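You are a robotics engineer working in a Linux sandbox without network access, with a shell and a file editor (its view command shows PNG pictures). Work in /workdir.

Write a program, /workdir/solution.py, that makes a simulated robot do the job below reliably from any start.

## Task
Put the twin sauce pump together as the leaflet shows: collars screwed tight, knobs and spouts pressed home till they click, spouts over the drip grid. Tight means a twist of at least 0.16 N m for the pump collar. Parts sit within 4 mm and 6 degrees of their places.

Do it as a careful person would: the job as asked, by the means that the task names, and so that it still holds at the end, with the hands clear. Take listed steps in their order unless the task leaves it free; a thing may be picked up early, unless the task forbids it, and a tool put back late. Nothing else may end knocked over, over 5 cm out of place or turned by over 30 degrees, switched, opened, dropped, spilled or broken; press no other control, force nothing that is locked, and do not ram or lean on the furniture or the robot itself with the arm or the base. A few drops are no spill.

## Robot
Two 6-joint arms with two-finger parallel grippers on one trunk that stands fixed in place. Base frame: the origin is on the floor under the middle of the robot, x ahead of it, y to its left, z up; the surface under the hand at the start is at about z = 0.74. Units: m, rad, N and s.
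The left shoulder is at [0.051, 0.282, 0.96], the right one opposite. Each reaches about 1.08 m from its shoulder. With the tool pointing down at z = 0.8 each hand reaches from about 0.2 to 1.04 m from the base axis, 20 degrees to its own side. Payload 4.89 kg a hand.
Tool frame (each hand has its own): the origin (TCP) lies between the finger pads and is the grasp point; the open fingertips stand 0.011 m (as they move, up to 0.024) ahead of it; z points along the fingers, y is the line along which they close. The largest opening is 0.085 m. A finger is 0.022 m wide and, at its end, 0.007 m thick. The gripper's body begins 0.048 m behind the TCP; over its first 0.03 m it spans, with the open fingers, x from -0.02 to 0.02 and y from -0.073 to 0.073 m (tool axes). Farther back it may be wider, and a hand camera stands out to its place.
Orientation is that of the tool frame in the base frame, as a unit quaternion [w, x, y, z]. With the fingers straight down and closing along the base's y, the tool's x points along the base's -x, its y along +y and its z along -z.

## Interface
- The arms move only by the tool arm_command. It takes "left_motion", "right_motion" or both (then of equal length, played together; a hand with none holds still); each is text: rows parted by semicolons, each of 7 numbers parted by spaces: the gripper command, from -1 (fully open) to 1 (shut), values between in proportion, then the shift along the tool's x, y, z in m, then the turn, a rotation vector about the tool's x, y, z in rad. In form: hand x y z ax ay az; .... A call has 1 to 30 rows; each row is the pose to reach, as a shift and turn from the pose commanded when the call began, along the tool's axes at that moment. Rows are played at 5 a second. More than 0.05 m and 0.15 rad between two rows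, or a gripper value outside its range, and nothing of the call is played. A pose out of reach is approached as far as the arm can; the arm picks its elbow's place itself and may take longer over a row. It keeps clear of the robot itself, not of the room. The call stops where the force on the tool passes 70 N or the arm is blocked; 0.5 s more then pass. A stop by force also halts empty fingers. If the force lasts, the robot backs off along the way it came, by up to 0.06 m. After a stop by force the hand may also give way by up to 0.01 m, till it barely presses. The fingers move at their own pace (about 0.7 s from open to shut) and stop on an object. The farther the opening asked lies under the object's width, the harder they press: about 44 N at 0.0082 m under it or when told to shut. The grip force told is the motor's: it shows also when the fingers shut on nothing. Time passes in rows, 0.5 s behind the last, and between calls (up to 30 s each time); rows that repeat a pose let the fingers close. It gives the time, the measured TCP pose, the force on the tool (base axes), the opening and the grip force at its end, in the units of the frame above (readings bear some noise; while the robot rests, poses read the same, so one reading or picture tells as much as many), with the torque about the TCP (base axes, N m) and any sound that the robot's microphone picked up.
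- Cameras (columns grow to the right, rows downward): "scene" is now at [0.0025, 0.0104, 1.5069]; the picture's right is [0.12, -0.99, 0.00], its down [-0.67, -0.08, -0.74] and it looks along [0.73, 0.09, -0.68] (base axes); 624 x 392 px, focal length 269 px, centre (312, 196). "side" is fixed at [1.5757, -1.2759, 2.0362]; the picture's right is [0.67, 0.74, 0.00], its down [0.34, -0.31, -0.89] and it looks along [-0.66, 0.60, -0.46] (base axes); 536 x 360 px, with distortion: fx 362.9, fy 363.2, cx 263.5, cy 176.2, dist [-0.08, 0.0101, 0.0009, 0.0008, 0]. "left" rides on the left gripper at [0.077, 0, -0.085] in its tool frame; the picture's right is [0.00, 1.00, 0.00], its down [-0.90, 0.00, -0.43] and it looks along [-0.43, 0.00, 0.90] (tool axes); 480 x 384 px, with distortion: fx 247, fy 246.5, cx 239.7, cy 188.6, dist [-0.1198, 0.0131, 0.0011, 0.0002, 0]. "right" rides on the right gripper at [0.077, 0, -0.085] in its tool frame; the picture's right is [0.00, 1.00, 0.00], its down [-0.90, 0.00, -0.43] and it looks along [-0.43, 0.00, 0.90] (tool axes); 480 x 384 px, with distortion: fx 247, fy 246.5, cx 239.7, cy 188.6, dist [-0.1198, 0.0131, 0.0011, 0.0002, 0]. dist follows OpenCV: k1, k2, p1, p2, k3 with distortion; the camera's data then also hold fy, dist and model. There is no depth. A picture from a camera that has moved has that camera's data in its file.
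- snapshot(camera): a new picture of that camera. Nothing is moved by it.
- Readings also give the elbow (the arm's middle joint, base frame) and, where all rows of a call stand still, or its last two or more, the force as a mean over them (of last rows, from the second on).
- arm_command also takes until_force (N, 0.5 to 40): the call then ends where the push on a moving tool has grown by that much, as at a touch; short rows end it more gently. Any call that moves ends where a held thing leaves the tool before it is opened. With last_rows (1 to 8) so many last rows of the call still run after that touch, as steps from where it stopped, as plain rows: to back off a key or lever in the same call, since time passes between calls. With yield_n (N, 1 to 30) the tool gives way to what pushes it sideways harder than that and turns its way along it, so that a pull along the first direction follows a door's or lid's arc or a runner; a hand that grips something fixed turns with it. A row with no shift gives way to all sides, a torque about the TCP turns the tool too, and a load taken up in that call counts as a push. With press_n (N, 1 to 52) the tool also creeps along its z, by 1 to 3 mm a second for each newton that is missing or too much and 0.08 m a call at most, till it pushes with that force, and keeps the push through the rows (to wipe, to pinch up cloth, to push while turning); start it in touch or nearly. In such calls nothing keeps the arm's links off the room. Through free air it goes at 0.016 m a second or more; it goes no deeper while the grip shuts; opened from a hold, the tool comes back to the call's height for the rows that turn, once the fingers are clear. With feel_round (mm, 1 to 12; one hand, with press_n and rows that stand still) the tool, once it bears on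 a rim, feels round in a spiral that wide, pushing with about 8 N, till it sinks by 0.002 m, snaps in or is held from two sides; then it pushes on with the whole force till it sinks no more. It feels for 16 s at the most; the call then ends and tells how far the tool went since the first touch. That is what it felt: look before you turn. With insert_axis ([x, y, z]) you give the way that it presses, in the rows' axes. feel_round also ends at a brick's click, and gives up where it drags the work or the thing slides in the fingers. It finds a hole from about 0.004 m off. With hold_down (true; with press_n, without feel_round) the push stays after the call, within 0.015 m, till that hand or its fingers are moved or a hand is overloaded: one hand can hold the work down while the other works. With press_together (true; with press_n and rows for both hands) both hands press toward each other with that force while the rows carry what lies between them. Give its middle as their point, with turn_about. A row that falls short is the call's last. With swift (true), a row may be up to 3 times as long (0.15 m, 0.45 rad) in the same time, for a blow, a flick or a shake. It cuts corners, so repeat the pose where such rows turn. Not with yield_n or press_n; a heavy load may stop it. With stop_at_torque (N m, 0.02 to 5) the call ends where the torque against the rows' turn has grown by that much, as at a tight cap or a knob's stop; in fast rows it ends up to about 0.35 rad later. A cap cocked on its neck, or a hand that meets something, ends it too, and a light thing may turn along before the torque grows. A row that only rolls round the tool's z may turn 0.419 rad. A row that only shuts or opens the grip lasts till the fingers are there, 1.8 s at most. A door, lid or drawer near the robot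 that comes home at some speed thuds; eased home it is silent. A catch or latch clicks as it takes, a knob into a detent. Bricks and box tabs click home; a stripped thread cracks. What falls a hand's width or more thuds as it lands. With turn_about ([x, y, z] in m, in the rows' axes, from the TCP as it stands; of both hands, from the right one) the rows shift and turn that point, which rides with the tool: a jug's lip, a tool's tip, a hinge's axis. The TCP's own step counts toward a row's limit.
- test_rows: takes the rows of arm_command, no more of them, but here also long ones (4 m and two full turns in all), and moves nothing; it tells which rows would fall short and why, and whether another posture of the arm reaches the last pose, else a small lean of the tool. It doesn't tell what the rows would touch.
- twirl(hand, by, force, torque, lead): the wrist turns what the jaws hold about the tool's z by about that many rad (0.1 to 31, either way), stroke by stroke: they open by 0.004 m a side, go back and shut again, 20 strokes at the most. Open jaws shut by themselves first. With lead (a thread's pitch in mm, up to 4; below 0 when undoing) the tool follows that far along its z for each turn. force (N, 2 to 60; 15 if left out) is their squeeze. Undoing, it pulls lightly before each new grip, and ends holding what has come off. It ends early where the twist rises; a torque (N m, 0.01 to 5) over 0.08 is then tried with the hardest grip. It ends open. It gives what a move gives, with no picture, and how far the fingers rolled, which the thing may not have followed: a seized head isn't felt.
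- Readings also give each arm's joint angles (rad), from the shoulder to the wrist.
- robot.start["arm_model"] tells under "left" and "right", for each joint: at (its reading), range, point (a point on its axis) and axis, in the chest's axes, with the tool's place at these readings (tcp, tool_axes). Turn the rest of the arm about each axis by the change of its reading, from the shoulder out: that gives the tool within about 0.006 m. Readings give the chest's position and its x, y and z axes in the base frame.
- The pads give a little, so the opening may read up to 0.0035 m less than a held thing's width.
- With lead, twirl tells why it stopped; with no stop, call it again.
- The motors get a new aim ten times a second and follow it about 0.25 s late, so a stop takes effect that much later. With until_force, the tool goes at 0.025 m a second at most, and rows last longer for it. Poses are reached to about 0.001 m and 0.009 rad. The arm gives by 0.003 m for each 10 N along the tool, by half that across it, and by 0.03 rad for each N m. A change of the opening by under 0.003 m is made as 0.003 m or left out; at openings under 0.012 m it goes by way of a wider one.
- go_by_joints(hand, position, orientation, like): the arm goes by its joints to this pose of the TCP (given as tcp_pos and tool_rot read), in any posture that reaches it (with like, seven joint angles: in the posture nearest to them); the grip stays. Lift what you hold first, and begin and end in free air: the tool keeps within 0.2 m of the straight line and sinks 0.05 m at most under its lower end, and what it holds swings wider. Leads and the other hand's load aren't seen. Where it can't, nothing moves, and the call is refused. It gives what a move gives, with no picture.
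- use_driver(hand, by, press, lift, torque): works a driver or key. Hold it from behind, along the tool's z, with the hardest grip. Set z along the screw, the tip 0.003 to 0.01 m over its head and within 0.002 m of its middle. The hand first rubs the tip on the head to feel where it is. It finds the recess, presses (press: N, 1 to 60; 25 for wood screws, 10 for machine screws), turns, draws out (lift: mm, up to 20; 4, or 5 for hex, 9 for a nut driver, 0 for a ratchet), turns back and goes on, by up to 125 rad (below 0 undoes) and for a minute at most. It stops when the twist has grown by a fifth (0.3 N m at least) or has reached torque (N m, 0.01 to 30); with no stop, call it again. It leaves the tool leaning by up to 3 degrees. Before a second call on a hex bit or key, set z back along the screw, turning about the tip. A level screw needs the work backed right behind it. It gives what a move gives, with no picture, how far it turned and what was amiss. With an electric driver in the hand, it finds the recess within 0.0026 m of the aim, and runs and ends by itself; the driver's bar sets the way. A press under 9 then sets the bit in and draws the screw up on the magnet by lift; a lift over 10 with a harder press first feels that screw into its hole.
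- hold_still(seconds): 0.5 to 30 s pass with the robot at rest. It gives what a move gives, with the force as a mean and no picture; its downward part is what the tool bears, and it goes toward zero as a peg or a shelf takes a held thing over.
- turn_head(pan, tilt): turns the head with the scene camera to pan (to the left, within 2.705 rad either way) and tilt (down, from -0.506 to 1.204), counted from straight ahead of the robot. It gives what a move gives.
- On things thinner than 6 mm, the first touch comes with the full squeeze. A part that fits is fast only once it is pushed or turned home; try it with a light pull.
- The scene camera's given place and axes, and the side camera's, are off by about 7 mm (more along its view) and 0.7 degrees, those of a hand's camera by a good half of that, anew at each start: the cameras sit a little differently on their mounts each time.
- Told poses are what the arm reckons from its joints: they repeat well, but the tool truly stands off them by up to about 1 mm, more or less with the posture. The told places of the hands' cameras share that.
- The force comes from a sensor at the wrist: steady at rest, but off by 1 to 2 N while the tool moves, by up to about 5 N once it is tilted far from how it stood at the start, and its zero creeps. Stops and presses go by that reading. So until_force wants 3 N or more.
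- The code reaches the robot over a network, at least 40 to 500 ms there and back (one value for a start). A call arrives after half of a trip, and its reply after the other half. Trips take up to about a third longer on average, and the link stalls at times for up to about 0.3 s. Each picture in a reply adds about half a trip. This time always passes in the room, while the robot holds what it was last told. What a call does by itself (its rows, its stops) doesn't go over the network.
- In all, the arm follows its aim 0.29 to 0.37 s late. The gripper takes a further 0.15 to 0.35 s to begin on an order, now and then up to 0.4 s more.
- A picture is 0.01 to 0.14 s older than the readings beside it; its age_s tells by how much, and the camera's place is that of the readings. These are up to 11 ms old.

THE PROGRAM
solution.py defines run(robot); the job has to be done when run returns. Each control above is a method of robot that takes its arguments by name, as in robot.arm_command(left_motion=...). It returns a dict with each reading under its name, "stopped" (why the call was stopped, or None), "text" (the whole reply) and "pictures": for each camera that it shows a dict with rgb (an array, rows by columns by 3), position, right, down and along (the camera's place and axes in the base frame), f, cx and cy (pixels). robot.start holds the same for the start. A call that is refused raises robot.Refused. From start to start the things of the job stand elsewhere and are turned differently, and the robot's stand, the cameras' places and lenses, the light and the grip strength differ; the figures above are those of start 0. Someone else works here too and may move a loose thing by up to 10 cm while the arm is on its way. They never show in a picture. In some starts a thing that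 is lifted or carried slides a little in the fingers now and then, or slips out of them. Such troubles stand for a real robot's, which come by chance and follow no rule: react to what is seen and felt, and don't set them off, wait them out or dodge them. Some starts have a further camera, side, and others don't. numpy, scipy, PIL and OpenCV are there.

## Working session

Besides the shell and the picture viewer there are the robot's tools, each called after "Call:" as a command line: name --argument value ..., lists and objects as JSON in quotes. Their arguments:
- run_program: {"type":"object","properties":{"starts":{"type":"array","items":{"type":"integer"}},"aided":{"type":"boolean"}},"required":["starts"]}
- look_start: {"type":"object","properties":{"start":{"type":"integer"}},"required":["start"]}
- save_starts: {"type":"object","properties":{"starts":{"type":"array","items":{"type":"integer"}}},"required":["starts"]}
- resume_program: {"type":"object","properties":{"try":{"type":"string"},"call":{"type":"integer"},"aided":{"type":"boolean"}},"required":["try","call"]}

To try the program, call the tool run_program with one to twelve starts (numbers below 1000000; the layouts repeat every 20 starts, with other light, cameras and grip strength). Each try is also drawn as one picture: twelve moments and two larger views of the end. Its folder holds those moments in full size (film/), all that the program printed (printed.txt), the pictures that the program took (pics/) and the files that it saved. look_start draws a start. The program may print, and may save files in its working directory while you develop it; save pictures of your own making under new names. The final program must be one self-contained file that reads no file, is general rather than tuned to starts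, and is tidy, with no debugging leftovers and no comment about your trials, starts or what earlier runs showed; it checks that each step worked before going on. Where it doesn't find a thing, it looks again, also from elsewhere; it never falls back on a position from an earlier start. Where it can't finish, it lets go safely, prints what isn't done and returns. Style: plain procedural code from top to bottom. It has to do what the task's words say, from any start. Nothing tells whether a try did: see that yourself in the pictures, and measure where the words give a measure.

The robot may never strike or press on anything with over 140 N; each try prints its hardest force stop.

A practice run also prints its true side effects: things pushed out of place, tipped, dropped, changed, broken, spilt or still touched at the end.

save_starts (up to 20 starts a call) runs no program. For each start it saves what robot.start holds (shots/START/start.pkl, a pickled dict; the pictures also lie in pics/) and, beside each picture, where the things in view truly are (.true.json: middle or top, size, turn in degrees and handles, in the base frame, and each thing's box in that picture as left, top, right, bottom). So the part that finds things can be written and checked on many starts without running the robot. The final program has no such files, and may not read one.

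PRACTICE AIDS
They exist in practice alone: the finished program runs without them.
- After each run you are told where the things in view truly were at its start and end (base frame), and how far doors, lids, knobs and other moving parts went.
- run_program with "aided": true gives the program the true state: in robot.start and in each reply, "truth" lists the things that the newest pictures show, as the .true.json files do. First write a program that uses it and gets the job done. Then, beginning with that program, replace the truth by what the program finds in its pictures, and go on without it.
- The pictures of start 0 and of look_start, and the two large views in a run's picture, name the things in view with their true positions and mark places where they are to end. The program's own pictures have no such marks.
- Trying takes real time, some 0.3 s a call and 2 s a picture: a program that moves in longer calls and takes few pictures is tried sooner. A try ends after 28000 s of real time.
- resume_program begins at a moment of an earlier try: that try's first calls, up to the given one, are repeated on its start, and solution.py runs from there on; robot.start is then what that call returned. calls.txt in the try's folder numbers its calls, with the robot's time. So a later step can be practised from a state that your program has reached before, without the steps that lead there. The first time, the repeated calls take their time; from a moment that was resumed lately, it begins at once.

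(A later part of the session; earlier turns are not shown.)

View /workdir/pics/a.png

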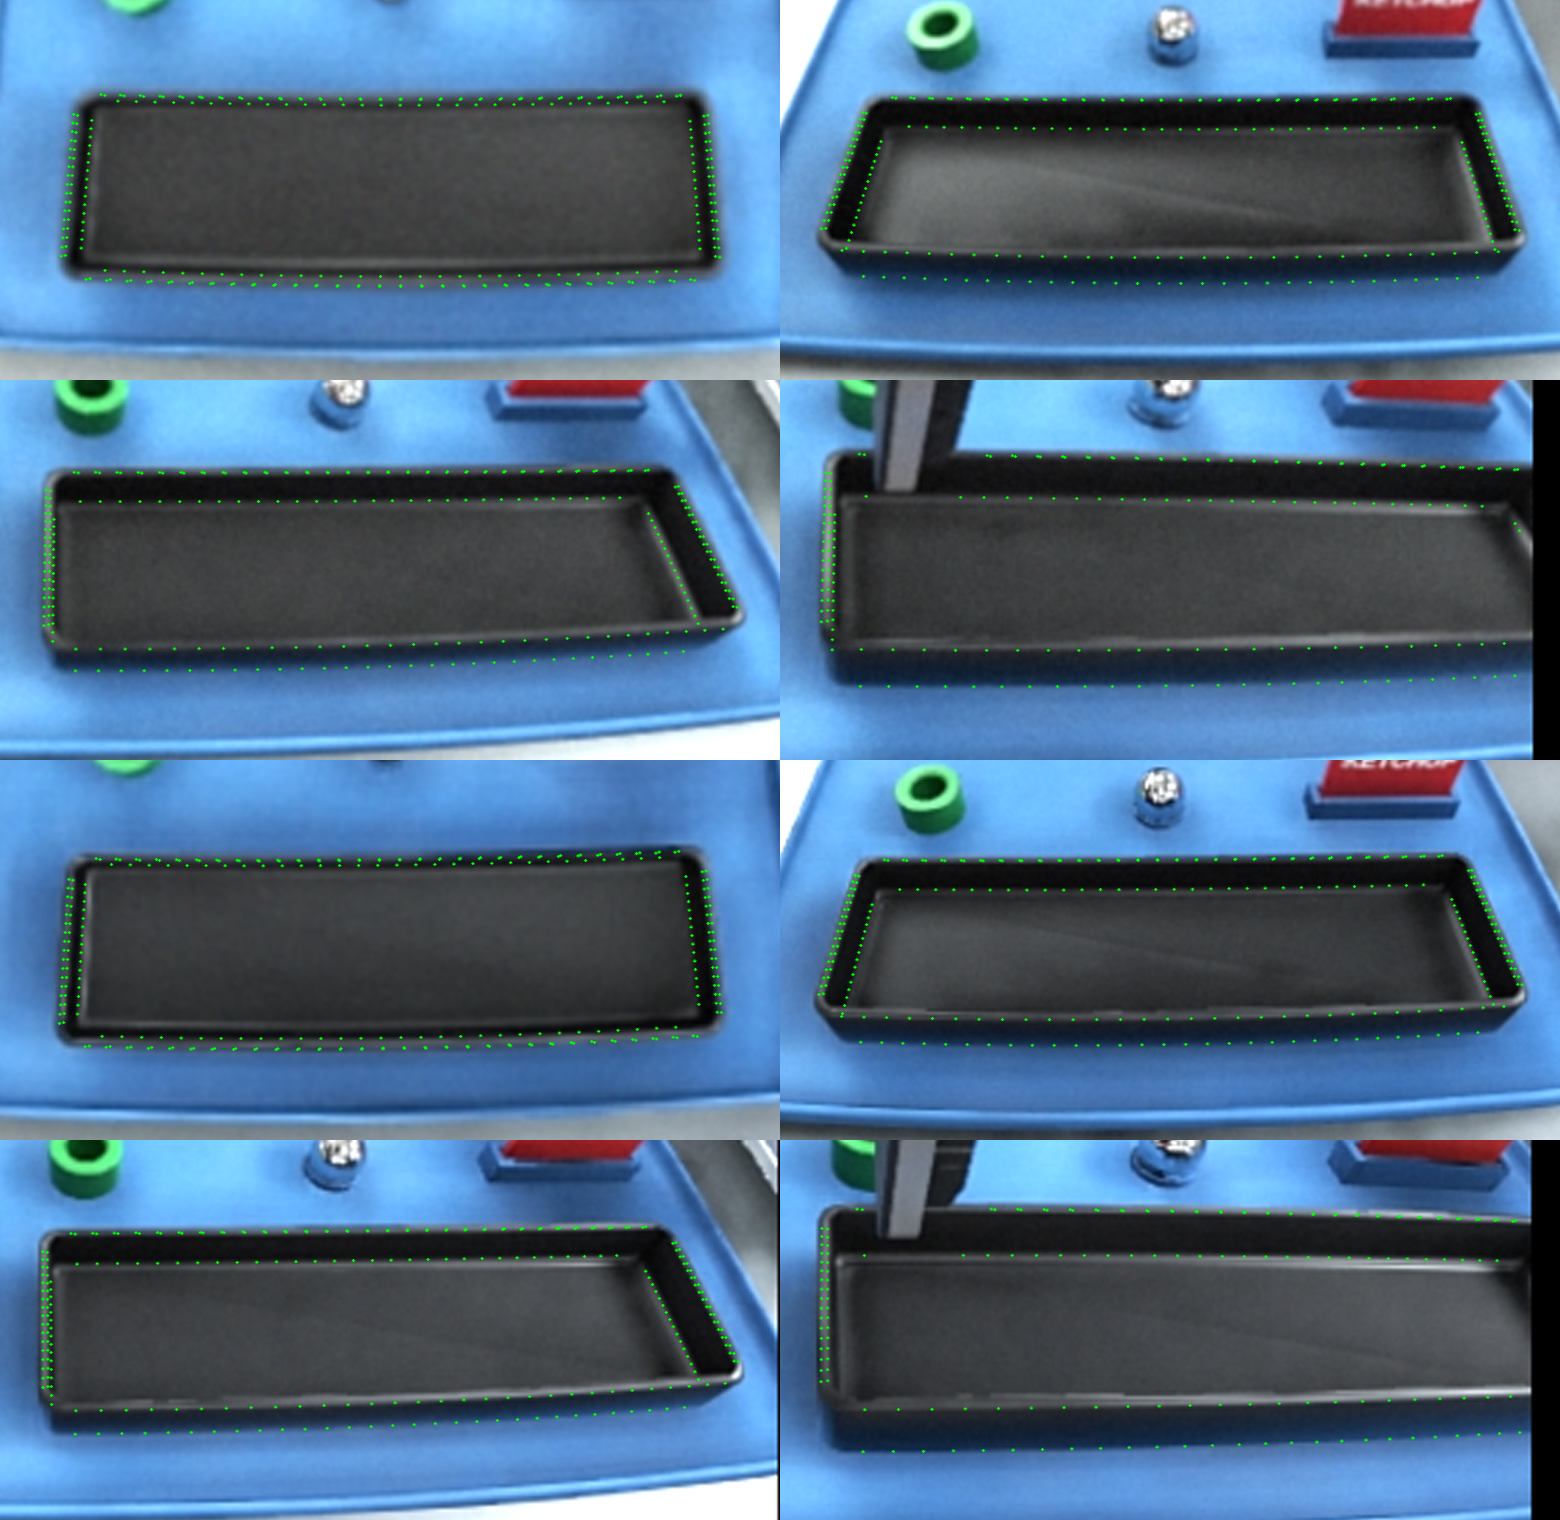

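```bash
cd /workdir; ls; ls dev; wc -l dev/*.py; cat dev/task.py
```

```text
dev
mk.sh
pics
runs
shots
show.py
show2.py
solution.py
start0
base.py
bundle.py
cal12.npy
cam.py
dbg.py
e1.py
e10.py
e11.py
e2.py
e3.py
e4.py
e5.py
e6.py
e7.py
e8.py
e9.py
ed.py
fit.py
kin.py
lg.sh
m1.py
m2.py
m3.py
m4.py
m5.py
meas.py
mot.py
old
pf.py
q.py
ref.pk
shapes.py
sheet.py
sm.py
t1.py
t10.py
t2.py
t3.py
t4.py
t5.py
t6.py
t7.py
t8.py
t9.py
task.py
vis.py
x12.py
xdev.py
    48 dev/base.py
    60 dev/bundle.py
    18 dev/cam.py
    58 dev/dbg.py
    10 dev/e1.py
    21 dev/e10.py
    19 dev/e11.py
    47 dev/e2.py
    21 dev/e3.py
    47 dev/e4.py
    32 dev/e5.py
    68 dev/e6.py
    11 dev/e7.py
    16 dev/e8.py
    31 dev/e9.py
    11 dev/ed.py
   138 dev/fit.py
    33 dev/kin.py
    21 dev/m1.py
    23 dev/m2.py
    44 dev/m3.py
     6 dev/m4.py
    30 dev/m5.py
    16 dev/meas.py
   143 dev/mot.py
    35 dev/pf.py
    23 dev/q.py
    78 dev/shapes.py
     8 dev/sheet.py
    16 dev/sm.py
    15 dev/t1.py
    12 dev/t10.py
    13 dev/t2.py
    22 dev/t3.py
    14 dev/t4.py
    24 dev/t5.py
    21 dev/t6.py
    14 dev/t7.py
    41 dev/t8.py
    18 dev/t9.py
   474 dev/task.py
   165 dev/vis.py
    95 dev/x12.py
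    66 dev/xdev.py
  2126 total


STEPS = [('left', 'pan'), ('right', 'grid')] + [(hand, name) for name in ('cylinder', 'ball', 'spring', 'plunger', 'collar', 'ring', 'knob', 'sign', 'spout') for hand in SIDE]
# Where the fingertips take each part and how wide it is there, in mm.
GRIPS = {'pan': ((0, 98.5, 10.5), 3), 'grid': ((0, 0, 17), 12), 'cylinder': ((0, 0, 82), 44.4), 'ball': ((0, 0, 5.5), 19),
         'spring': ((0, 0, 33), 28), 'plunger': ((0, 0, 72), 12), 'collar': ((0, 0, 7), 56), 'ring': ((0, 0, 3), 24),
         'knob': ((0, 0, 7), 38), 'sign': ((0, 0, 26), 50), 'spout': ((-6, 0, 57), 12)}
# Where on the station each part goes, and the heights of its foot as it enters, as it is let go and in the end, in mm.
SEATS = {'pan': (LEDGE - 3, 21, 21, 14), 'grid': (LEDGE + 0.3, 34, 17, 17), 'cylinder': (NECK, 147, 65, 64), 'ball': (NECK, 152, 149, 68),
         'spring': (NECK, 152, 122, 67.5), 'plunger': (NECK, 152, 112.5, 112.5), 'collar': (NECK, 207.5, 146.5, 140),
         'ring': (NECK, 207.5, 156, 156), 'knob': (NECK, 207.5, 199.7, 198.3), 'sign': (SLOT, 147, 135, 135), 'spout': (SOCKET, 150.5, 136.9, 135)}
ROUND = ('cylinder', 'ball', 'spring', 'plunger', 'collar', 'ring', 'knob')
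DROPPED_IN = ('ball', 'spring')
ON_LEDGE = ('pan', 'grid')
WORLD = {'tray': {}, 'station': {}, 'parts': {}, 'holders': []}


class Stuck(Exception):
    """A step that could not be done."""


def new_part(hand, name, place, axes=np.eye(3)):
    colour, patches = PAINTS[name]
    return dict(name=name, shape=SHAPES[name], paint=[(SAUCE[hand] if colour == 'sauce' else colour, patches)], place=place, axes=axes,
                free=freedom((0.01, 0.01, 0.0003), (0, 0, 0.1 * (name not in ROUND))))


def park(hand):
    STATE['opening'][hand] = WIDE
    travel(hand, WORLD['tray'][hand]['place'] + [-0.12, 0.05 * SIDE[hand], 0.25], pointing(), 0.99)


def find_trays():
    """Find the two blue trays with the head camera, turning the head if they don't show."""
    x, y = np.meshgrid(np.arange(0.3, 1.3, 0.005), np.arange(-0.9, 0.9, 0.005), indexing='ij')
    points = np.dstack([x, y, np.full_like(x, TRAY_FLOOR)])
    for pan, tilt in ((0, 0.75), (0.3, 0.6), (-0.3, 0.9)):
        call('turn_head', pan=pan, tilt=tilt)
        view = look('scene')
        blue = sample(colour_map(view, 'blue'), project(view, points)) * in_sight(view, points)
        score = 3 * cv2.blur(blue, (55, 63)) - 2.25 * cv2.blur(blue, (67, 75))
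        for hand, side in SIDE.items():
            own = score * (side * y > 0)
            if own.max() > 0.35:
                WORLD['tray'][hand] = dict(shape=TRAY, paint=[], place=points.reshape(-1, 3)[own.argmax()], axes=np.eye(3), free=freedom((0.01, 0.01, 0), (0, 0, 0.1)))
        if len(WORLD['tray']) == 2:
            return
    raise Stuck('the trays are not in sight')


def calibrate(hand, views):
    """Work out how the hand's camera sits on its mount, from the round parts in several views and from its own fingers."""
    marks = [locate(views[:1], new_part(hand, name, WORLD['tray'][hand]['place']), 0.15) for name in ('cylinder', 'plunger', 'collar', 'ring', 'knob')]
    marks = [mark for mark in marks if mark['score'] > 0.25]
    sights = []
    for k, mark in enumerate(marks):
        middle = (hull_points(mark) - mark['place']).mean(0) * UP
        for view in views:
            seen = locate([view], mark, 0.02)
            if seen['score'] > 0.25 and seen['count'] > 30:
                sights.append((k, view, middle, project(view, seen['place'] + middle)))
    if len(sights) < 12:
        return False

    def misses(state):
        shifts = np.c_[state[6:].reshape(-1, 2) * MM, np.zeros(len(marks))]
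        errors = [project(view, marks[k]['place'] + shifts[k] + middle, state[:6] * MM) - pixel for k, view, middle, pixel in sights]
        return np.concatenate(errors + [0.03 * state])

    state = least_squares(misses, np.zeros(6 + 2 * len(marks)), loss='cauchy').x * MM
    MOUNT[hand] = state[:6]
    blend = dict(views[0], rgb=np.mean([view['rgb'] for view in views], 0), image=np.mean([view['image'] for view in views], 0), maps={})
    tcp, axes = blend.pop('tool')
    fingers = dict(shape=FINGERS, paint=[], place=tcp, axes=axes, free=freedom((0.003, 0.003, 0.003)))
    fingers = best_fit([blend], spots([blend], fingers, on_table(0.014, 0.001), 4))
    off = fingers['place'] - tcp
    MOUNT[hand] = MOUNT[hand] - np.r_[blend['axes'] @ off, 0, 0, 0]
    for mark, change in zip(marks, state[6:].reshape(-1, 2)):
        mark['place'] = mark['place'] + [*(change - off[:2]), 0]
    fingers.update(place=tcp, free=freedom(), views=[blend] * len(views))
    refine(views, marks + [fingers], (3, 2, 1.5, 1.5), with_mount=True)
    return fingers['match'] > 0.4 and np.median([mark['match'] for mark in marks]) > 0.3


def survey(hand):
    """Look at the hand's tray from several sides and note where its parts stand."""
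    for aside in (0, 0.02, -0.02):
        views = []
        for offset, lean in (((-0.02, 0, 0.28), 0), ((0.02, 0.07, 0.18), 0), ((0.02, -0.07, 0.18), 0), ((0.03, 0, 0.14), 0), ((-0.12, 0, 0.14), 0.35)):
            move(hand, WORLD['tray'][hand]['place'] + offset + [0, aside, 0], pointing(0, lean))
            views.append(look(hand))
        if calibrate(hand, views):
            break
    else:
        raise Stuck(f'the parts on the {hand} tray are not recognised')
    tray = WORLD['tray'][hand] = locate(views, dict(WORLD['tray'][hand], paint=[('blue', rectangle(-150, 150, -126, 126, 0))]), 0.03, 0.12)
    for name in ('grid', 'pan', 'cylinder', 'collar', 'knob', 'ring', 'sign', 'plunger', 'spout', 'spring', 'ball'):
        if (hand, name) in STEPS:
            part = WORLD['parts'][hand, name] = locate(views, new_part(hand, name, tray['place'], tray['axes']), 0.15, 0.12 * (name not in ROUND))
            views = [hide(view, [part]) for view in views]
            if name in HOLDERS:
                WORLD['holders'].append(dict(part, shape=HOLDERS[name]))
    park(hand)


def on_station(station, u, v, z):
    return station['place'] + station['axes'] @ np.array([u, v, z]) * MM


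def gap_between_trays():
    return (WORLD['tray']['left']['place'] + WORLD['tray']['right']['place']) / 2 * [1, 1, 0] + TABLE * UP


def find_station(hand, near):
    """Search for the station about this place, then fit it from close by."""
    guess = dict(shape=BODY + FRAME + BORES, paint=LABELS, place=near, axes=np.eye(3), free=freedom((0.01, 0.01, 0.001), (0, 0, 0.1)))
    for aside in (0, 0.08, -0.08):
        travel(hand, near + [-0.22, aside, 0.27], pointing(0, 0.3), 1.0)
        station = locate([look(hand)], guess, 0.15, 0.3)
        if station['score'] > 0.2:
            travel(hand, on_station(station, -110, 40 * SIDE[hand], 260), pointing(0, 0.35), 1.0)
            station = locate([look(hand)], station, 0.008, 0.02)
            if station['score'] > 0.2:
                return station
    raise Stuck('the station is not in sight')


def working_place():
    """The place between the trays, as far off as may be, where both hands reach all over the station."""
    place = gap_between_trays()
    while any(stretch(hand, place + [SLOT * MM, 0.065 * side, 0.215], pointing()) > 0.8 for hand, side in SIDE.items()):
        place[0] -= 0.002
    return place


def draw_station(goal):
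    """Take the station by its two spout sockets and slide it to the goal, square to the robot."""
    grips = {}
    for hand, side in SIDE.items():
        station = WORLD['station'][hand]
        socket, yaw = on_station(station, SOCKET, 65 * side, 134.5), yaw_of(station['axes']) - 0.6 * side
        lean = lean_to_reach(hand, [socket + 0.06 * UP], yaw, 0.5)
        if lean is None:
            raise Stuck('the station is out of reach')
        axes = pointing(yaw, lean)
        tips = socket + (0.002 + 0.011 * np.sin(lean)) * UP + turn(yaw * UP) @ [0.005, 0, 0]
        grips[hand] = (tips - tip_ahead(0.02) * axes[:, 2], axes)
        STATE['opening'][hand] = 0.042
    move_hands({hand: (place + 0.03 * (UP - axes[:, 2]), axes) for hand, (place, axes) in grips.items()})
    move_hands({hand: (place + 0.025 * UP, axes) for hand, (place, axes) in grips.items()})
    if not move_hands(grips, stride=0.005, until_force=6)['stopped']:
        STATE['opening'].update(left=0.006, right=0.006)
        play({hand: np.zeros((2, 6)) for hand in SIDE})
        if all(abs(reading(hand, 'opening') - 0.02) < 0.004 for hand in SIDE):
            back = station['axes'].T
            middle = (WORLD['station']['left']['place'] + WORLD['station']['right']['place']) / 2
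            ends = {hand: (goal + back @ (place - middle) + [-0.004, 0, 0.0015 + middle[2] - TABLE], back @ axes) for hand, (place, axes) in grips.items()}
            move_hands(ends, stride=0.012)
        STATE['opening'].update(left=0.042, right=0.042)
        play({hand: np.zeros((2, 6)) for hand in SIDE})
    move_hands({hand: (where(hand)[0] + 0.04 * UP - 0.02 * where(hand)[1][:, 2], None) for hand in SIDE})
    for hand in SIDE:
        park(hand)


def bring_station_near():
    """Draw the station to where the hands can work on it from above; returns the place where it stood."""
    goal, near, home = working_place(), gap_between_trays() + [0.13, 0, 0], None
    for _ in range(4):
        for hand in SIDE:
            station = WORLD['station'][hand] = find_station(hand, near)
            near = station['place']
            park(hand)
        home = station['place'] if home is None else home
        if np.linalg.norm(station['place'] - goal) < 0.015 and abs(yaw_of(station['axes'])) < 0.06:
            return home
        draw_station(goal)
        near = goal
    raise Stuck('the station could not be drawn into reach')


def obstacles(part):
    """Points on everything else that stands on the table."""
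    others = [other for other in WORLD['parts'].values() if other is not part and other['place'] is not part['place']]
    station = WORLD['station']['left']
    block = np.mgrid[-25:106:10, -130:131:10, 10:151:20].reshape(3, -1).T
    plate = np.mgrid[-105:-24:10, -130:131:10, 20:21].reshape(3, -1).T
    points = [hull_points(thing) for thing in others + WORLD['holders'] + list(WORLD['tray'].values())]
    return np.concatenate(points + [station['place'] + np.r_[block, plate] * MM @ station['axes'].T])


def clearance(place, axes, opening, points):
    """The least gap between the gripper in this pose and the points."""
    x, y, z = ((points - place) @ axes).T
    back = tip_ahead(opening) - z
    fingers = np.max([abs(x) - np.where(back < 0.036, 0.011, 0.02), abs(y) - np.minimum(opening / 2 + 0.008 + 0.45 * np.maximum(back, 0), 0.075), -back], 0)
    body = np.max([x - 0.11, -x - 0.045, abs(y) - 0.06, 0.08 - back], 0)
    return min(fingers.min(), body.min())


def plan_grip(hand, part):
    """The tool pose and opening that take the part with the most room to spare."""
    name = part['name']
    tips, width = np.array(GRIPS[name][0]) * MM, GRIPS[name][1] * MM
    yaws = np.arange(-7, 8) * 0.225 if name in ROUND else [yaw_of(part['axes'])]
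    points, plans = obstacles(part), []
    for yaw in yaws:
        spot = part['place'] + part['axes'] @ tips
        lean = lean_to_reach(hand, [spot + 0.07 * UP], yaw, 0.2 * (name in ON_LEDGE), 0.7)
        if lean is None:
            continue
        axes = pointing(yaw, lean)
        spot[2] = max(spot[2], part['place'][2] + 0.002 + 0.011 * np.sin(lean))
        place = spot - tip_ahead(width) * axes[:, 2]
        for room in (0.018, 0.01):
            gap = clearance(place, axes, width + room, points)
            plans.append((min(gap, 0.004) + 0.2 * room - 0.001 * abs(yaw) - 0.005 * lean, place, axes, width + room))
    if not plans:
        raise Stuck(f'the {hand} {name} is out of reach')
    return max(plans, key=lambda plan: plan[0])[1:]


def search_part(hand, name):
    """Look all over the tray and round it for a part that is not where it was."""
    last = WORLD['parts'][hand, name]
    others = [part for part in WORLD['parts'].values() if part is not last]
    views, STATE['opening'][hand] = [], WIDE
    for offset, yaw in (((-0.03, 0, 0.25), 0), ((-0.03, 0.06, 0.22), -0.5), ((-0.03, -0.06, 0.22), 0.5)):
        travel(hand, np.r_[min(last['place'][0], 0.85), last['place'][1], TRAY_FLOOR] + offset, pointing(yaw), 0.99)
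        views.append(hide(look(hand), others))
    part = locate(views, last, 0.15, 0.3 * (name not in ROUND))
    if part['score'] < 0.15:
        raise Stuck(f'the {hand} {name} is not to be found')
    WORLD['parts'][hand, name] = part


def spot_part(hand, name):
    """Fit the part in a new picture; tells whether it still stands where it was."""
    last = WORLD['parts'][hand, name]
    part = locate([look(hand)], last, 0.008, 0.04 * (name not in ROUND))
    if part['score'] < 0.18 or np.linalg.norm(part['place'] - last['place']) > 0.006:
        return False
    WORLD['parts'][hand, name] = part
    return True


def holds(hand, name):
    return abs(reading(hand, 'opening') - GRIPS[name][1] * MM) < min(0.004, 0.6 * GRIPS[name][1] * MM)


def take(hand, name):
    """Pick the part up; returns its pose in the tool's frame, or None."""
    place, axes, opening = plan_grip(hand, WORLD['parts'][hand, name])
    STATE['opening'][hand] = WIDE
    travel(hand, np.r_[place[:2], max(place[2] + 0.035, TRAY_FLOOR + 0.13)], axes, TRAY_FLOOR + 0.16)
    if not spot_part(hand, name):
        return None
    top = hull_points(WORLD['parts'][hand, name])[:, 2].max()
    place, axes, STATE['opening'][hand] = plan_grip(hand, WORLD['parts'][hand, name])
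    move(hand, np.r_[place[:2], where(hand)[0][2]], axes, rest=3)
    if where(hand)[0][2] > top + 0.07:
        if feel_down(hand, where(hand)[0][2] - top - 0.05, 0.005) or not spot_part(hand, name):
            return None
    part = WORLD['parts'][hand, name]
    place, axes, _ = plan_grip(hand, part)
    move(hand, np.r_[place[:2], where(hand)[0][2]], axes)
    if move(hand, place, stride=0.005, until_force=5)['stopped']:
        return None
    set_jaws(hand, max(GRIPS[name][1] - 14, 0) * MM)
    if not holds(hand, name):
        set_jaws(hand, opening)
        return None
    here, axes = where(hand)
    facing = turn(yaw_of(axes) * UP) if name in ROUND else part['axes']
    local = (part['place'] - here) @ axes
    local[1] = (-facing @ GRIPS[name][0] * MM) @ axes[:, 1]
    move(hand, here + 0.055 * UP, stride=0.012)
    return dict(part, place=local, axes=axes.T @ facing)


def in_hand(hand, held):
    """The held part in the base frame."""
    here, axes = where(hand)
    return dict(held, place=here + axes @ held['place'], axes=axes @ held['axes'])


def seat(hand, name, height):
    return on_station(WORLD['station'][hand], SEATS[name][0], 65 * SIDE[hand] * (name not in ON_LEDGE), height)


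def foot_height(hand, held):
    return (in_hand(hand, held)['place'][2] - TABLE) / MM


def tool_over_seat(hand, held, height):
    axes = WORLD['station'][hand]['axes'] @ held['axes'].T
    return seat(hand, held['name'], height) - axes @ held['place'], axes


def check_grip(hand, view, held):
    """See how the part lies in the fingers, and take that over if it has slid."""
    part = in_hand(hand, held)
    here, axes = where(hand)
    lever = part['place'] - here - 0.015 * axes[:, 2]
    part['free'] = freedom((0.003, 0.0005, 0.003), (0.005, 0.08, 0.01), axes, -lever)
    ways = [(way, 4) for way in freedom((0.0015, 0, 0.0015), (0, 0.05, 0), axes, -lever)]
    seen = best_fit([view], [dict(part)] + spots([view], part, ways, 2))
    return seen


def see_station(hand, view):
    station = locate([view], dict(WORLD['station'][hand], paint=[]), 0.004, 0.02)
    if station['score'] > 0.18:
        WORLD['station'][hand] = station
    return station['score'] > 0.18


def set_in(hand, held):
    """Carry the held part over its seat and lower it in; tells whether it is there."""
    name = held['name']
    _, entry, rest, _ = SEATS[name]
    place, axes = tool_over_seat(hand, held, entry + 25)
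    travel(hand, place, axes, place[2] + 0.015 * (entry < 100))
    for _ in range(3):
        if not holds(hand, name):
            return False
        view = look(hand)
        check_grip(hand, view, held)
        if name not in ON_LEDGE and not see_station(hand, hide(view, [in_hand(hand, held)])):
            raise Stuck('the station is not where it was')
        move(hand, *tool_over_seat(hand, held, entry + 25))
        move(hand, *tool_over_seat(hand, held, entry + 8), stride=0.005, until_force=5)
        if not STATE['reply']['stopped']:
            settle(hand, seat(hand, name, entry + 8), held['place'])
            feel_down(hand, (entry + 8 - rest + 3 * (name not in DROPPED_IN)) * MM)
        if foot_height(hand, held) > rest + 2.5 and holds(hand, name):
            press(hand, 8, feel_round=4)
            if foot_height(hand, held) > rest + 2.5:
                feel_down(hand, (foot_height(hand, held) - rest + 3 * (name not in DROPPED_IN)) * MM)
        if foot_height(hand, held) < rest + 2.5:
            return holds(hand, name)
        shift(hand, (entry + 25 - foot_height(hand, held)) * MM * UP)
    raise Stuck(f'the {hand} {name} does not go in')


def let_go(hand):
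    set_jaws(hand, min(float(reading(hand, 'opening')) + 0.009, WIDE))
    move(hand, where(hand)[0] + 0.04 * UP, stride=0.015)


def press_home(hand, forces):
    """Press harder and harder till the part clicks."""
    for force in forces:
        if 'snap' not in STATE['heard']:
            press(hand, force)
    press(hand, 2)
    return 'snap' in STATE['heard']


def press_knob(hand):
    """Press the knob home with the tips of the shut fingers."""
    STATE['opening'][hand] = 0.012
    move(hand, seat(hand, 'knob', SEATS['knob'][2] + 24 + 12) + tip_ahead(0.012) * UP, pointing(), rest=4)
    clicked = feel_down(hand, 0.017) and press_home(hand, (25, 35, 44, 52))
    shift(hand, 0.025 * UP)
    return clicked


def fingertips_at(hand, u, z):
    """The pose in which the open fingertips stand side by side before the station, ready to push."""
    station = WORLD['station'][hand]
    axes = pointing(yaw_of(station['axes']), 0.3)
    return on_station(station, u - 10.5, 0, z) - tip_ahead(WIDE) * axes[:, 2], axes


def nudge_pan(hand):
    """The pan rests on the front rim of its frame: push it back till it drops in."""
    STATE['opening'][hand] = WIDE
    move(hand, *fingertips_at(hand, LEDGE - 42, 60), rest=2)
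    if not move(hand, *fingertips_at(hand, LEDGE - 37, 28), stride=0.005, until_force=5)['stopped']:
        move(hand, *fingertips_at(hand, LEDGE - 26.5, 28), stride=0.001, until_force=4)
    move(hand, *fingertips_at(hand, LEDGE - 37, 28), stride=0.005)


def screw_collar(hand):
    """Turn the collar down its thread till the twist tells that it is tight."""
    start = where(hand)[0][2]
    for _ in range(3):
        reply = call('twirl', hand=hand, by=16, force=20, torque=0.25, lead=3)
        STATE['aim'].pop(hand)
        STATE['opening'][hand] = float(reading(hand, 'opening'))
        if 'rose to the torque' in (reply['stopped'] or ''):
            return start - where(hand)[0][2] > 0.002
    return False


def check_seat(hand, name):
    """Look at the part that was set in."""
    STATE['opening'][hand] = WIDE
    station = WORLD['station'][hand]
    if name in ON_LEDGE:
        move(hand, on_station(station, -115, 0, 125), pointing(yaw_of(station['axes']), 0.3), rest=3)
    else:
        move(hand, seat(hand, name, SEATS[name][1] + 55 + 45 * (name in ('plunger', 'spout'))), pointing(yaw_of(station['axes'])), rest=3)
    view = look(hand)
    part = new_part(hand, name, seat(hand, name, SEATS[name][3]), station['axes'])
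    part['free'] = freedom((0.002, 0.002, 0.002), (0.02, 0.05, 0.03 * (name not in ROUND)))
    return best_fit([view], [part])


def fit_part(hand, name):
    """Fetch one part, set it in and make it fast."""
    for _ in range(5):
        held = take(hand, name)
        STATE['heard'] = ''
        if held is not None and set_in(hand, held):
            break
        shift(hand, 0.04 * UP)
        search_part(hand, name)
    else:
        raise Stuck(f'the {hand} {name} could not be brought to its place')
    del WORLD['parts'][hand, name]
    if name == 'collar' and not screw_collar(hand):
        raise Stuck(f'the {hand} collar does not get tight')
    if name == 'spout' and not press_home(hand, (14, 20, 27, 35, 42)):
        raise Stuck(f'the {hand} spout does not click')
    let_go(hand)
    if name == 'pan':
        nudge_pan(hand)
    if name == 'knob' and not press_knob(hand):
        raise Stuck(f'the {hand} knob does not click')
    check_seat(hand, name)
    if name in ('pan', 'cylinder'):
        gone = FRAME if name == 'pan' else BORES[hand == 'right':][:1]
        for station in WORLD['station'].values():
            station['shape'] = [edge for edge in station['shape'] if edge not in gone]
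    park(hand)


def push_station_back(home):
    """Push the station back to where it stood, with both fingertips on the front edge of its plate."""
    hand = 'right'
    station = WORLD['station'][hand]
    way = (home - station['place']) * [1, 1, 0]
    if np.linalg.norm(way) < 0.03:
        return
    place, axes = fingertips_at(hand, -105 - 14, 7)
    travel(hand, place + 0.04 * UP, axes, 0.99)
    if not move(hand, place, stride=0.005, until_force=5)['stopped']:
        move(hand, place + [0.014, 0, 0], stride=0.004)
        move(hand, place + [0.014, 0, 0] + way, stride=0.008)
    shift(hand, np.array([-0.04, 0, 0.02]))
    find_station(hand, home)
    park(hand)


def assemble(left_to_do):
    find_trays()
    for hand in SIDE:
        survey(hand)
    home = bring_station_near()
    while left_to_do:
        fit_part(*left_to_do[0])
        del left_to_do[0]
    push_station_back(home)


def run(robot):
    STATE.update(robot=robot, reply=robot.start)
    left_to_do = list(STEPS)
    try:
        assemble(left_to_do)
    except (Stuck, robot.Refused) as trouble:
        print(f'Stopped: {trouble}. Not done:', ', '.join(f'{hand} {name}' for hand, name in left_to_do))
```

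```bash
cd /workdir; cat dev/vis.py dev/shapes.py
```

```text
"""Puts the twin sauce pump together in the leaflet's order.

Parts are found by fitting their outlines to the hand cameras' pictures. The station is drawn into reach,
each part is set in under a force guard and checked, and the station is pushed back to where it stood.
"""
import cv2
import numpy as np
from scipy.optimize import least_squares
from scipy.spatial.transform import Rotation as Rot

MM = 0.001
UP = np.array([0.0, 0.0, 1.0])
MOUNT = {'left': np.zeros(6), 'right': np.zeros(6), 'scene': np.zeros(6)}


def turn(vector):
    return Rot.from_rotvec(vector).as_matrix()


def tip_ahead(opening):
    """How far the fingertips stand ahead of the TCP at this opening."""
    return np.sqrt(0.0575 ** 2 - (opening / 2 - 0.0055) ** 2) - 0.033


def tool_pose(reply, hand):
    w, x, y, z = reply[hand + '_tool_rot']
    return np.array(reply[hand + '_tcp_pos']), Rot.from_quat([x, y, z, w]).as_matrix()


def make_view(pic, camera, reply):
    view = dict(camera=camera, rgb=pic['rgb'], image=cv2.GaussianBlur(pic['rgb'].astype(np.float32), (0, 0), 0.7),
                place=np.array(pic['position'], float), axes=np.array([pic['right'], pic['down'], pic['along']], float),
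                focal=np.array([pic['f'], pic.get('fy', pic['f'])]), centre=np.array([pic['cx'], pic['cy']]) - 0.5,
                dist=np.array(pic.get('dist', np.zeros(5)), float), open=np.ones(pic['rgb'].shape[:2], np.float32), maps={})
    if camera != 'scene':
        view['tool'], view['opening'] = tool_pose(reply, camera), reply[camera + '_opening']
    return view


def camera_pose(view, mount=None):
    mount = MOUNT[view['camera']] if mount is None else mount
    return view['place'] + mount[:3] @ view['axes'], turn(-mount[3:]) @ view['axes']


def project(view, points, mount=None):
    place, axes = camera_pose(view, mount)
    q = (points - place) @ axes.T
    depth = np.maximum(q[..., 2], 0.01)
    x, y = np.clip(q[..., 0] / depth, -3, 3), np.clip(q[..., 1] / depth, -3, 3)
    k1, k2, p1, p2, _ = view['dist']
    r2 = x * x + y * y
    gain = 1 + k1 * r2 + k2 * r2 * r2
    bent = np.stack([x * gain + 2 * p1 * x * y + p2 * (r2 + 2 * x * x), y * gain + p1 * (r2 + 2 * y * y) + 2 * p2 * x * y], -1)
    return bent * view['focal'] + view['centre']


def sample(image, pixels):
    flat = pixels.reshape(-1, pixels.shape[-2], 2).astype(np.float32)
    values = cv2.remap(image, flat, None, cv2.INTER_LINEAR, borderMode=cv2.BORDER_REPLICATE)
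    return values.reshape(pixels.shape[:-1] + image.shape[2:])


def in_sight(view, points):
    """Which points lie in the picture and are not behind the camera's own gripper or a thing marked by hide."""
    pixels = project(view, points)
    rows, columns = view['image'].shape[:2]
    seen = (pixels > 3).all(-1) & (pixels < [columns - 4, rows - 4]).all(-1) & (sample(view['open'], pixels) > 0.5)
    if 'tool' in view:
        tcp, axes = view['tool']
        eye, local = (camera_pose(view)[0] - tcp) @ axes, (points - tcp) @ axes
        half, tip = view['opening'] / 2, tip_ahead(view['opening'])
        for x in (-0.012, -0.004, 0.004, 0.0125, 0.02):
            share = (eye[0] - x) / np.maximum(eye[0] - local[..., 0], 1e-6)
            y, z = (eye[k] + share * (local[..., k] - eye[k]) for k in (1, 2))
            back = tip + 0.0015 - z
            finger = (x < 0.015) & (back > 0) & (abs(y) > half - 0.0015) & (abs(y) < half + 0.010 + 0.35 * back)
            links = (back > 0.036) & (abs(y) < 0.08) & ((abs(y) > half - 0.0015 - 0.85 * (back - 0.036)) | (z < -0.045))
            seen &= ~((share < 1) & (finger | links))
    return seen


def outline(shape, eye):
    """Points and tangents (part frame) of the shape's edges as they show from the eye."""
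    points, tangents = [np.zeros((0, 3))], [np.zeros((0, 3))]
    eye = eye / MM
    for kind, *size in shape:
        if kind == 'circle':
            centre, radius, part = np.array(size[0], float), size[1], size[2]
            angle = np.linspace(0, 2 * np.pi, int(np.clip(radius * 3, 24, 56)), endpoint=False)
            out = np.c_[np.cos(angle), np.sin(angle), 0 * angle]
            p, t = centre + radius * out, np.cross(UP, out)
            facing = ((eye - p) * out).sum(1) / np.linalg.norm(eye - p, axis=1)
            keep = {'all': facing > -2, 'near': facing > 0.03, 'far': facing < -0.03}[part]
            p, t = p[keep], t[keep]
        elif kind == 'ball':
            centre, radius = np.array(size[0], float), size[1]
            distance = np.linalg.norm(eye - centre)
            sight = (eye - centre) / distance
            a = np.cross(sight, [0.36, 0.93, 0])
            a /= np.linalg.norm(a)
            angle = np.linspace(0, 2 * np.pi, 40, endpoint=False)[:, None]
            out = np.cos(angle) * a + np.sin(angle) * np.cross(sight, a)
            p = centre + radius * (out * np.sqrt(1 - (radius / distance) ** 2) + sight * radius / distance)
            t = np.cross(sight, out)
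        else:
            a, b = np.array(size[0], float), np.array(size[1], float)
            length = np.linalg.norm(b - a)
            way, count = (b - a) / length, int(np.clip(length / 2.5, 3, 30))
            p = a + (np.arange(count)[:, None] + 0.5) / count * (b - a)
            if kind == 'tube':
                sight = eye - a - ((eye - a) @ way) * way
                distance = max(np.linalg.norm(sight), 1.01 * size[2])
                lean = size[2] / distance
                side = size[2] * np.sqrt(1 - lean ** 2) * np.cross(way, sight / distance)
                p = np.r_[p + side, p - side] + sight * lean ** 2
            elif len(size) > 2 and (eye - a) @ np.array(size[2]) <= 0:
                continue
            t = np.tile(way, (len(p), 1))
        points.append(p)
        tangents.append(t)
    return np.concatenate(points) * MM, np.concatenate(tangents)


def hull_points(thing):
    """Points that span the thing, in the base frame."""
    points = [outline(thing['shape'], eye)[0] for eye in np.array([[1, 0, 1], [-1, 0, 1], [0, 1, 1], [0, -1, 1]])]
    return thing['place'] + np.concatenate(points) @ thing['axes'].T


def hide(view, things):
    """The same view with these things blanked out."""
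    blank = np.zeros(view['open'].shape, np.uint8)
    for thing in things:
        cv2.fillConvexPoly(blank, cv2.convexHull(np.round(project(view, hull_points(thing))).astype(np.int32)), 1)
    return dict(view, open=view['open'] * (cv2.dilate(blank, np.ones((5, 5))) == 0))


def edge_samples(view, shape, place, axes):
    """The shape's visible edge points (part frame), their pixels and their normals in the picture."""
    points, tangents = outline(shape, (camera_pose(view)[0] - place) @ axes)
    if len(points) == 0:
        return points, np.zeros((0, 2)), np.zeros((0, 2))
    world = place + points @ axes.T
    pixels = project(view, world)
    along = project(view, world + MM * tangents @ axes.T) - pixels
    along /= np.linalg.norm(along, axis=1, keepdims=True) + 1e-9
    seen = in_sight(view, world)
    return points[seen], pixels[seen], np.c_[along[:, 1], -along[:, 0]][seen]


def find_edges(view, pixels, normals, reach):
    """Offset (pixels) and weight of the nearest clear edge along each normal."""
    steps = np.arange(-reach - 1, reach + 1.01, 0.5)
    line = pixels[:, None] + steps[None, :, None] * normals[:, None]
    aside = np.c_[-normals[:, 1], normals[:, 0]][:, None]
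    colours = sum(sample(view['image'], line + k * aside) for k in (-1, 0, 1)) / 3
    slope = np.linalg.norm(colours[:, 2:] - colours[:, :-2], axis=2)
    steps = steps[1:-1]
    strength = slope / (slope + 14)
    peak = (slope[:, 1:-1] >= slope[:, :-2]) & (slope[:, 1:-1] > slope[:, 2:])
    merit = peak * strength[:, 1:-1] * np.exp(-0.5 * (steps[1:-1] / reach) ** 2)
    row, best = np.arange(len(pixels)), merit.argmax(1) + 1
    a, b, c = slope[row, best - 1], slope[row, best], slope[row, best + 1]
    offset = steps[best] + 0.25 * np.clip((a - c) / np.minimum(a - 2 * b + c, -1e-6), -1, 1)
    return offset, strength[row, best] * (merit.max(1) > 0) * (b > 3)


def circle(z, radius, part='all', at=(0, 0)):
    return [('circle', (*at, z), radius, part)]


def wall(low, high, radius, at=(0, 0)):
    return [('tube', (*at, low), (*at, high), radius)]


def lines(*corners, facing=None):
    return [('line', a, b) + ((facing,) if facing else ()) for a, b in zip(corners, corners[1:])]


def rectangle(x0, x1, y0, y1, z):
    return lines((x0, y0, z), (x1, y0, z), (x1, y1, z), (x0, y1, z), (x0, y0, z))


def box(x, y, top):
    """The outer edges of a box: the top on its far sides, the foot on its near sides."""
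    edges = []
    for (a, b), out in ((((x, -y), (x, y)), (1, 0)), (((-x, -y), (-x, y)), (-1, 0)), (((-x, y), (x, y)), (0, 1)), (((-x, -y), (x, -y)), (0, -1))):
        edges += lines((*a, 0.5), (*b, 0.5), facing=(*out, 0)) + lines((*a, top), (*b, top), facing=(-out[0], -out[1], 0))
    return edges


def pipe(radius, *corners):
    return [('tube', a, b, radius) for a, b in zip(corners, corners[1:])]


# Edges of the parts in mm, from the middle of the foot; x points away from the station's front.
SHAPES = {
    'pan': box(27.7, 99.7, 19.7),
    'grid': rectangle(-23.5, 23.5, -95, 95, 12) + rectangle(-11, 11, -5.8, 5.8, 32),
    'cylinder': circle(88, 22.2) + circle(88, 17) + circle(0, 18.5, 'near') + wall(0, 50, 18.5),
    'ball': [('ball', (0, 0, 12), 7.3)],
    'spring': circle(44, 14, 'far') + circle(1, 14, 'near') + wall(2, 43, 14),
    'plunger': circle(16, 14.7, 'far') + circle(0, 14.7, 'near') + wall(0, 16, 14.7) + wall(28, 93, 5.9) + circle(95, 4.9),
    'collar': circle(16, 27.9) + circle(0, 27.9, 'near') + wall(0, 16, 27.9),
    'ring': circle(14, 11.8) + circle(0, 11.8, 'near') + wall(0, 14, 11.8),
    'knob': circle(24, 15.1) + circle(19.4, 18.9) + circle(11.4, 18.9, 'near') + wall(11.4, 19.4, 18.9),
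    'sign': lines((-2, 24.7, 12), (-2, 24.7, 42), (-2, -24.7, 42), (-2, -24.7, 12)) + lines((2, 24.7, 42), (2, -24.7, 42)),
    'spout': pipe(5.7, (0, 0, 38), (0, 0, 65), (-4, 0, 72.5), (-11, 0, 76), (-49, 0, 76), (-56, 0, 72.5), (-60, 0, 65), (-60, 0, 55)) + circle(55, 5.7, 'near', (-60, 0)),
}
# The colour of each part and where on it that colour shows.
PAINTS = {
    'pan': ('black', rectangle(-18, 18, -88, 88, 18)),
    'grid': ('metal', rectangle(-22, 22, -92, 92, 12)),
    'cylinder': ('white', circle(88, 19.8) + circle(12, 17, 'near') + circle(45, 17, 'near')),
    'ball': ('metal', [('ball', (0, 0, 12), 4.5)]),
    'spring': ('metal', circle(44, 13) + circle(2, 13, 'near')),
    'plunger': ('white', circle(16, 11.5, 'near')),
    'collar': ('black', circle(16, 13) + circle(16, 24)),
    'ring': ('green', circle(14, 9.5)),
    'knob': ('sauce', circle(24, 6) + circle(20, 16)),
    'sign': ('sauce', lines((0, -22, 40), (0, 22, 40)) + lines((0, -22, 34), (0, 22, 34))),
    'spout': ('metal', lines((-10, 0, 77), (-52, 0, 77))),
}
SAUCE = {'left': 'red', 'right': 'yellow'}
SIDE = {'left': 1, 'right': -1}
NECK, SOCKET, SLOT, LEDGE = 50, -8, 96.4, -68
BODY = lines((105, 130, 134.5), (-25, 130, 134.5), (-25, -130, 134.5), (105, -130, 134.5))
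BODY += lines((-30, 129.5, 13), (-105, 129.5, 13), (-105, -129.5, 13), (-30, -129.5, 13))
FRAME = lines((-97, 101.6, 19.5), (-39, 101.6, 19.5), (-39, -101.6, 19.5), (-97, -101.6, 19.5))
BORES = []
for y in (65, -65):
    BODY += lines((-25.4, y - 37.7, 88.4), (-25.4, y + 37.7, 88.4), (-25.4, y + 37.7, 111.1), (-25.4, y - 37.7, 111.1), (-25.4, y - 37.7, 88.4), facing=(-1, 0, 0))
    BODY += wall(137, 148, 10.3, (SOCKET, y)) + circle(134.5, 10.3, 'near', (SOCKET, y)) + circle(150.3, 10.3, 'all', (SOCKET, y))
    BODY += rectangle(SLOT - 2.3, SLOT + 2.3, y - 25.8, y + 25.8, 146)
    BORES += circle(147, 19.2, 'all', (NECK, y))
LABELS = [(SAUCE[hand], rectangle(-25.4, -25.4, 65 * side - 33, 65 * side + 33, z)[1:2]) for hand, side in SIDE.items() for z in (91, 108.5)]
TRAY = rectangle(-160, 160, -135, 135, 4)
HOLDERS = {'ball': circle(5, 10), 'sign': rectangle(-6, 6, -29, 29, 10), 'spout': circle(33, 10)}
TABLE, TRAY_FLOOR = 0.740, 0.744
FINGERS = []
for y in (1, -1):
    FINGERS += lines((-10.8, 42.6 * y, -13.5), (-10.8, 42.6 * y, 7.5)) + lines((-8, 42.6 * y, 10.5), (8, 42.6 * y, 10.5))
    FINGERS += lines((11, 44 * y, -23), (11, 44 * y, 4.5)) + lines((11, 49.2 * y, -23), (11, 49.2 * y, 0)) + lines((11, 44 * y, -26.7), (11, 48.6 * y, -26.7))
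```

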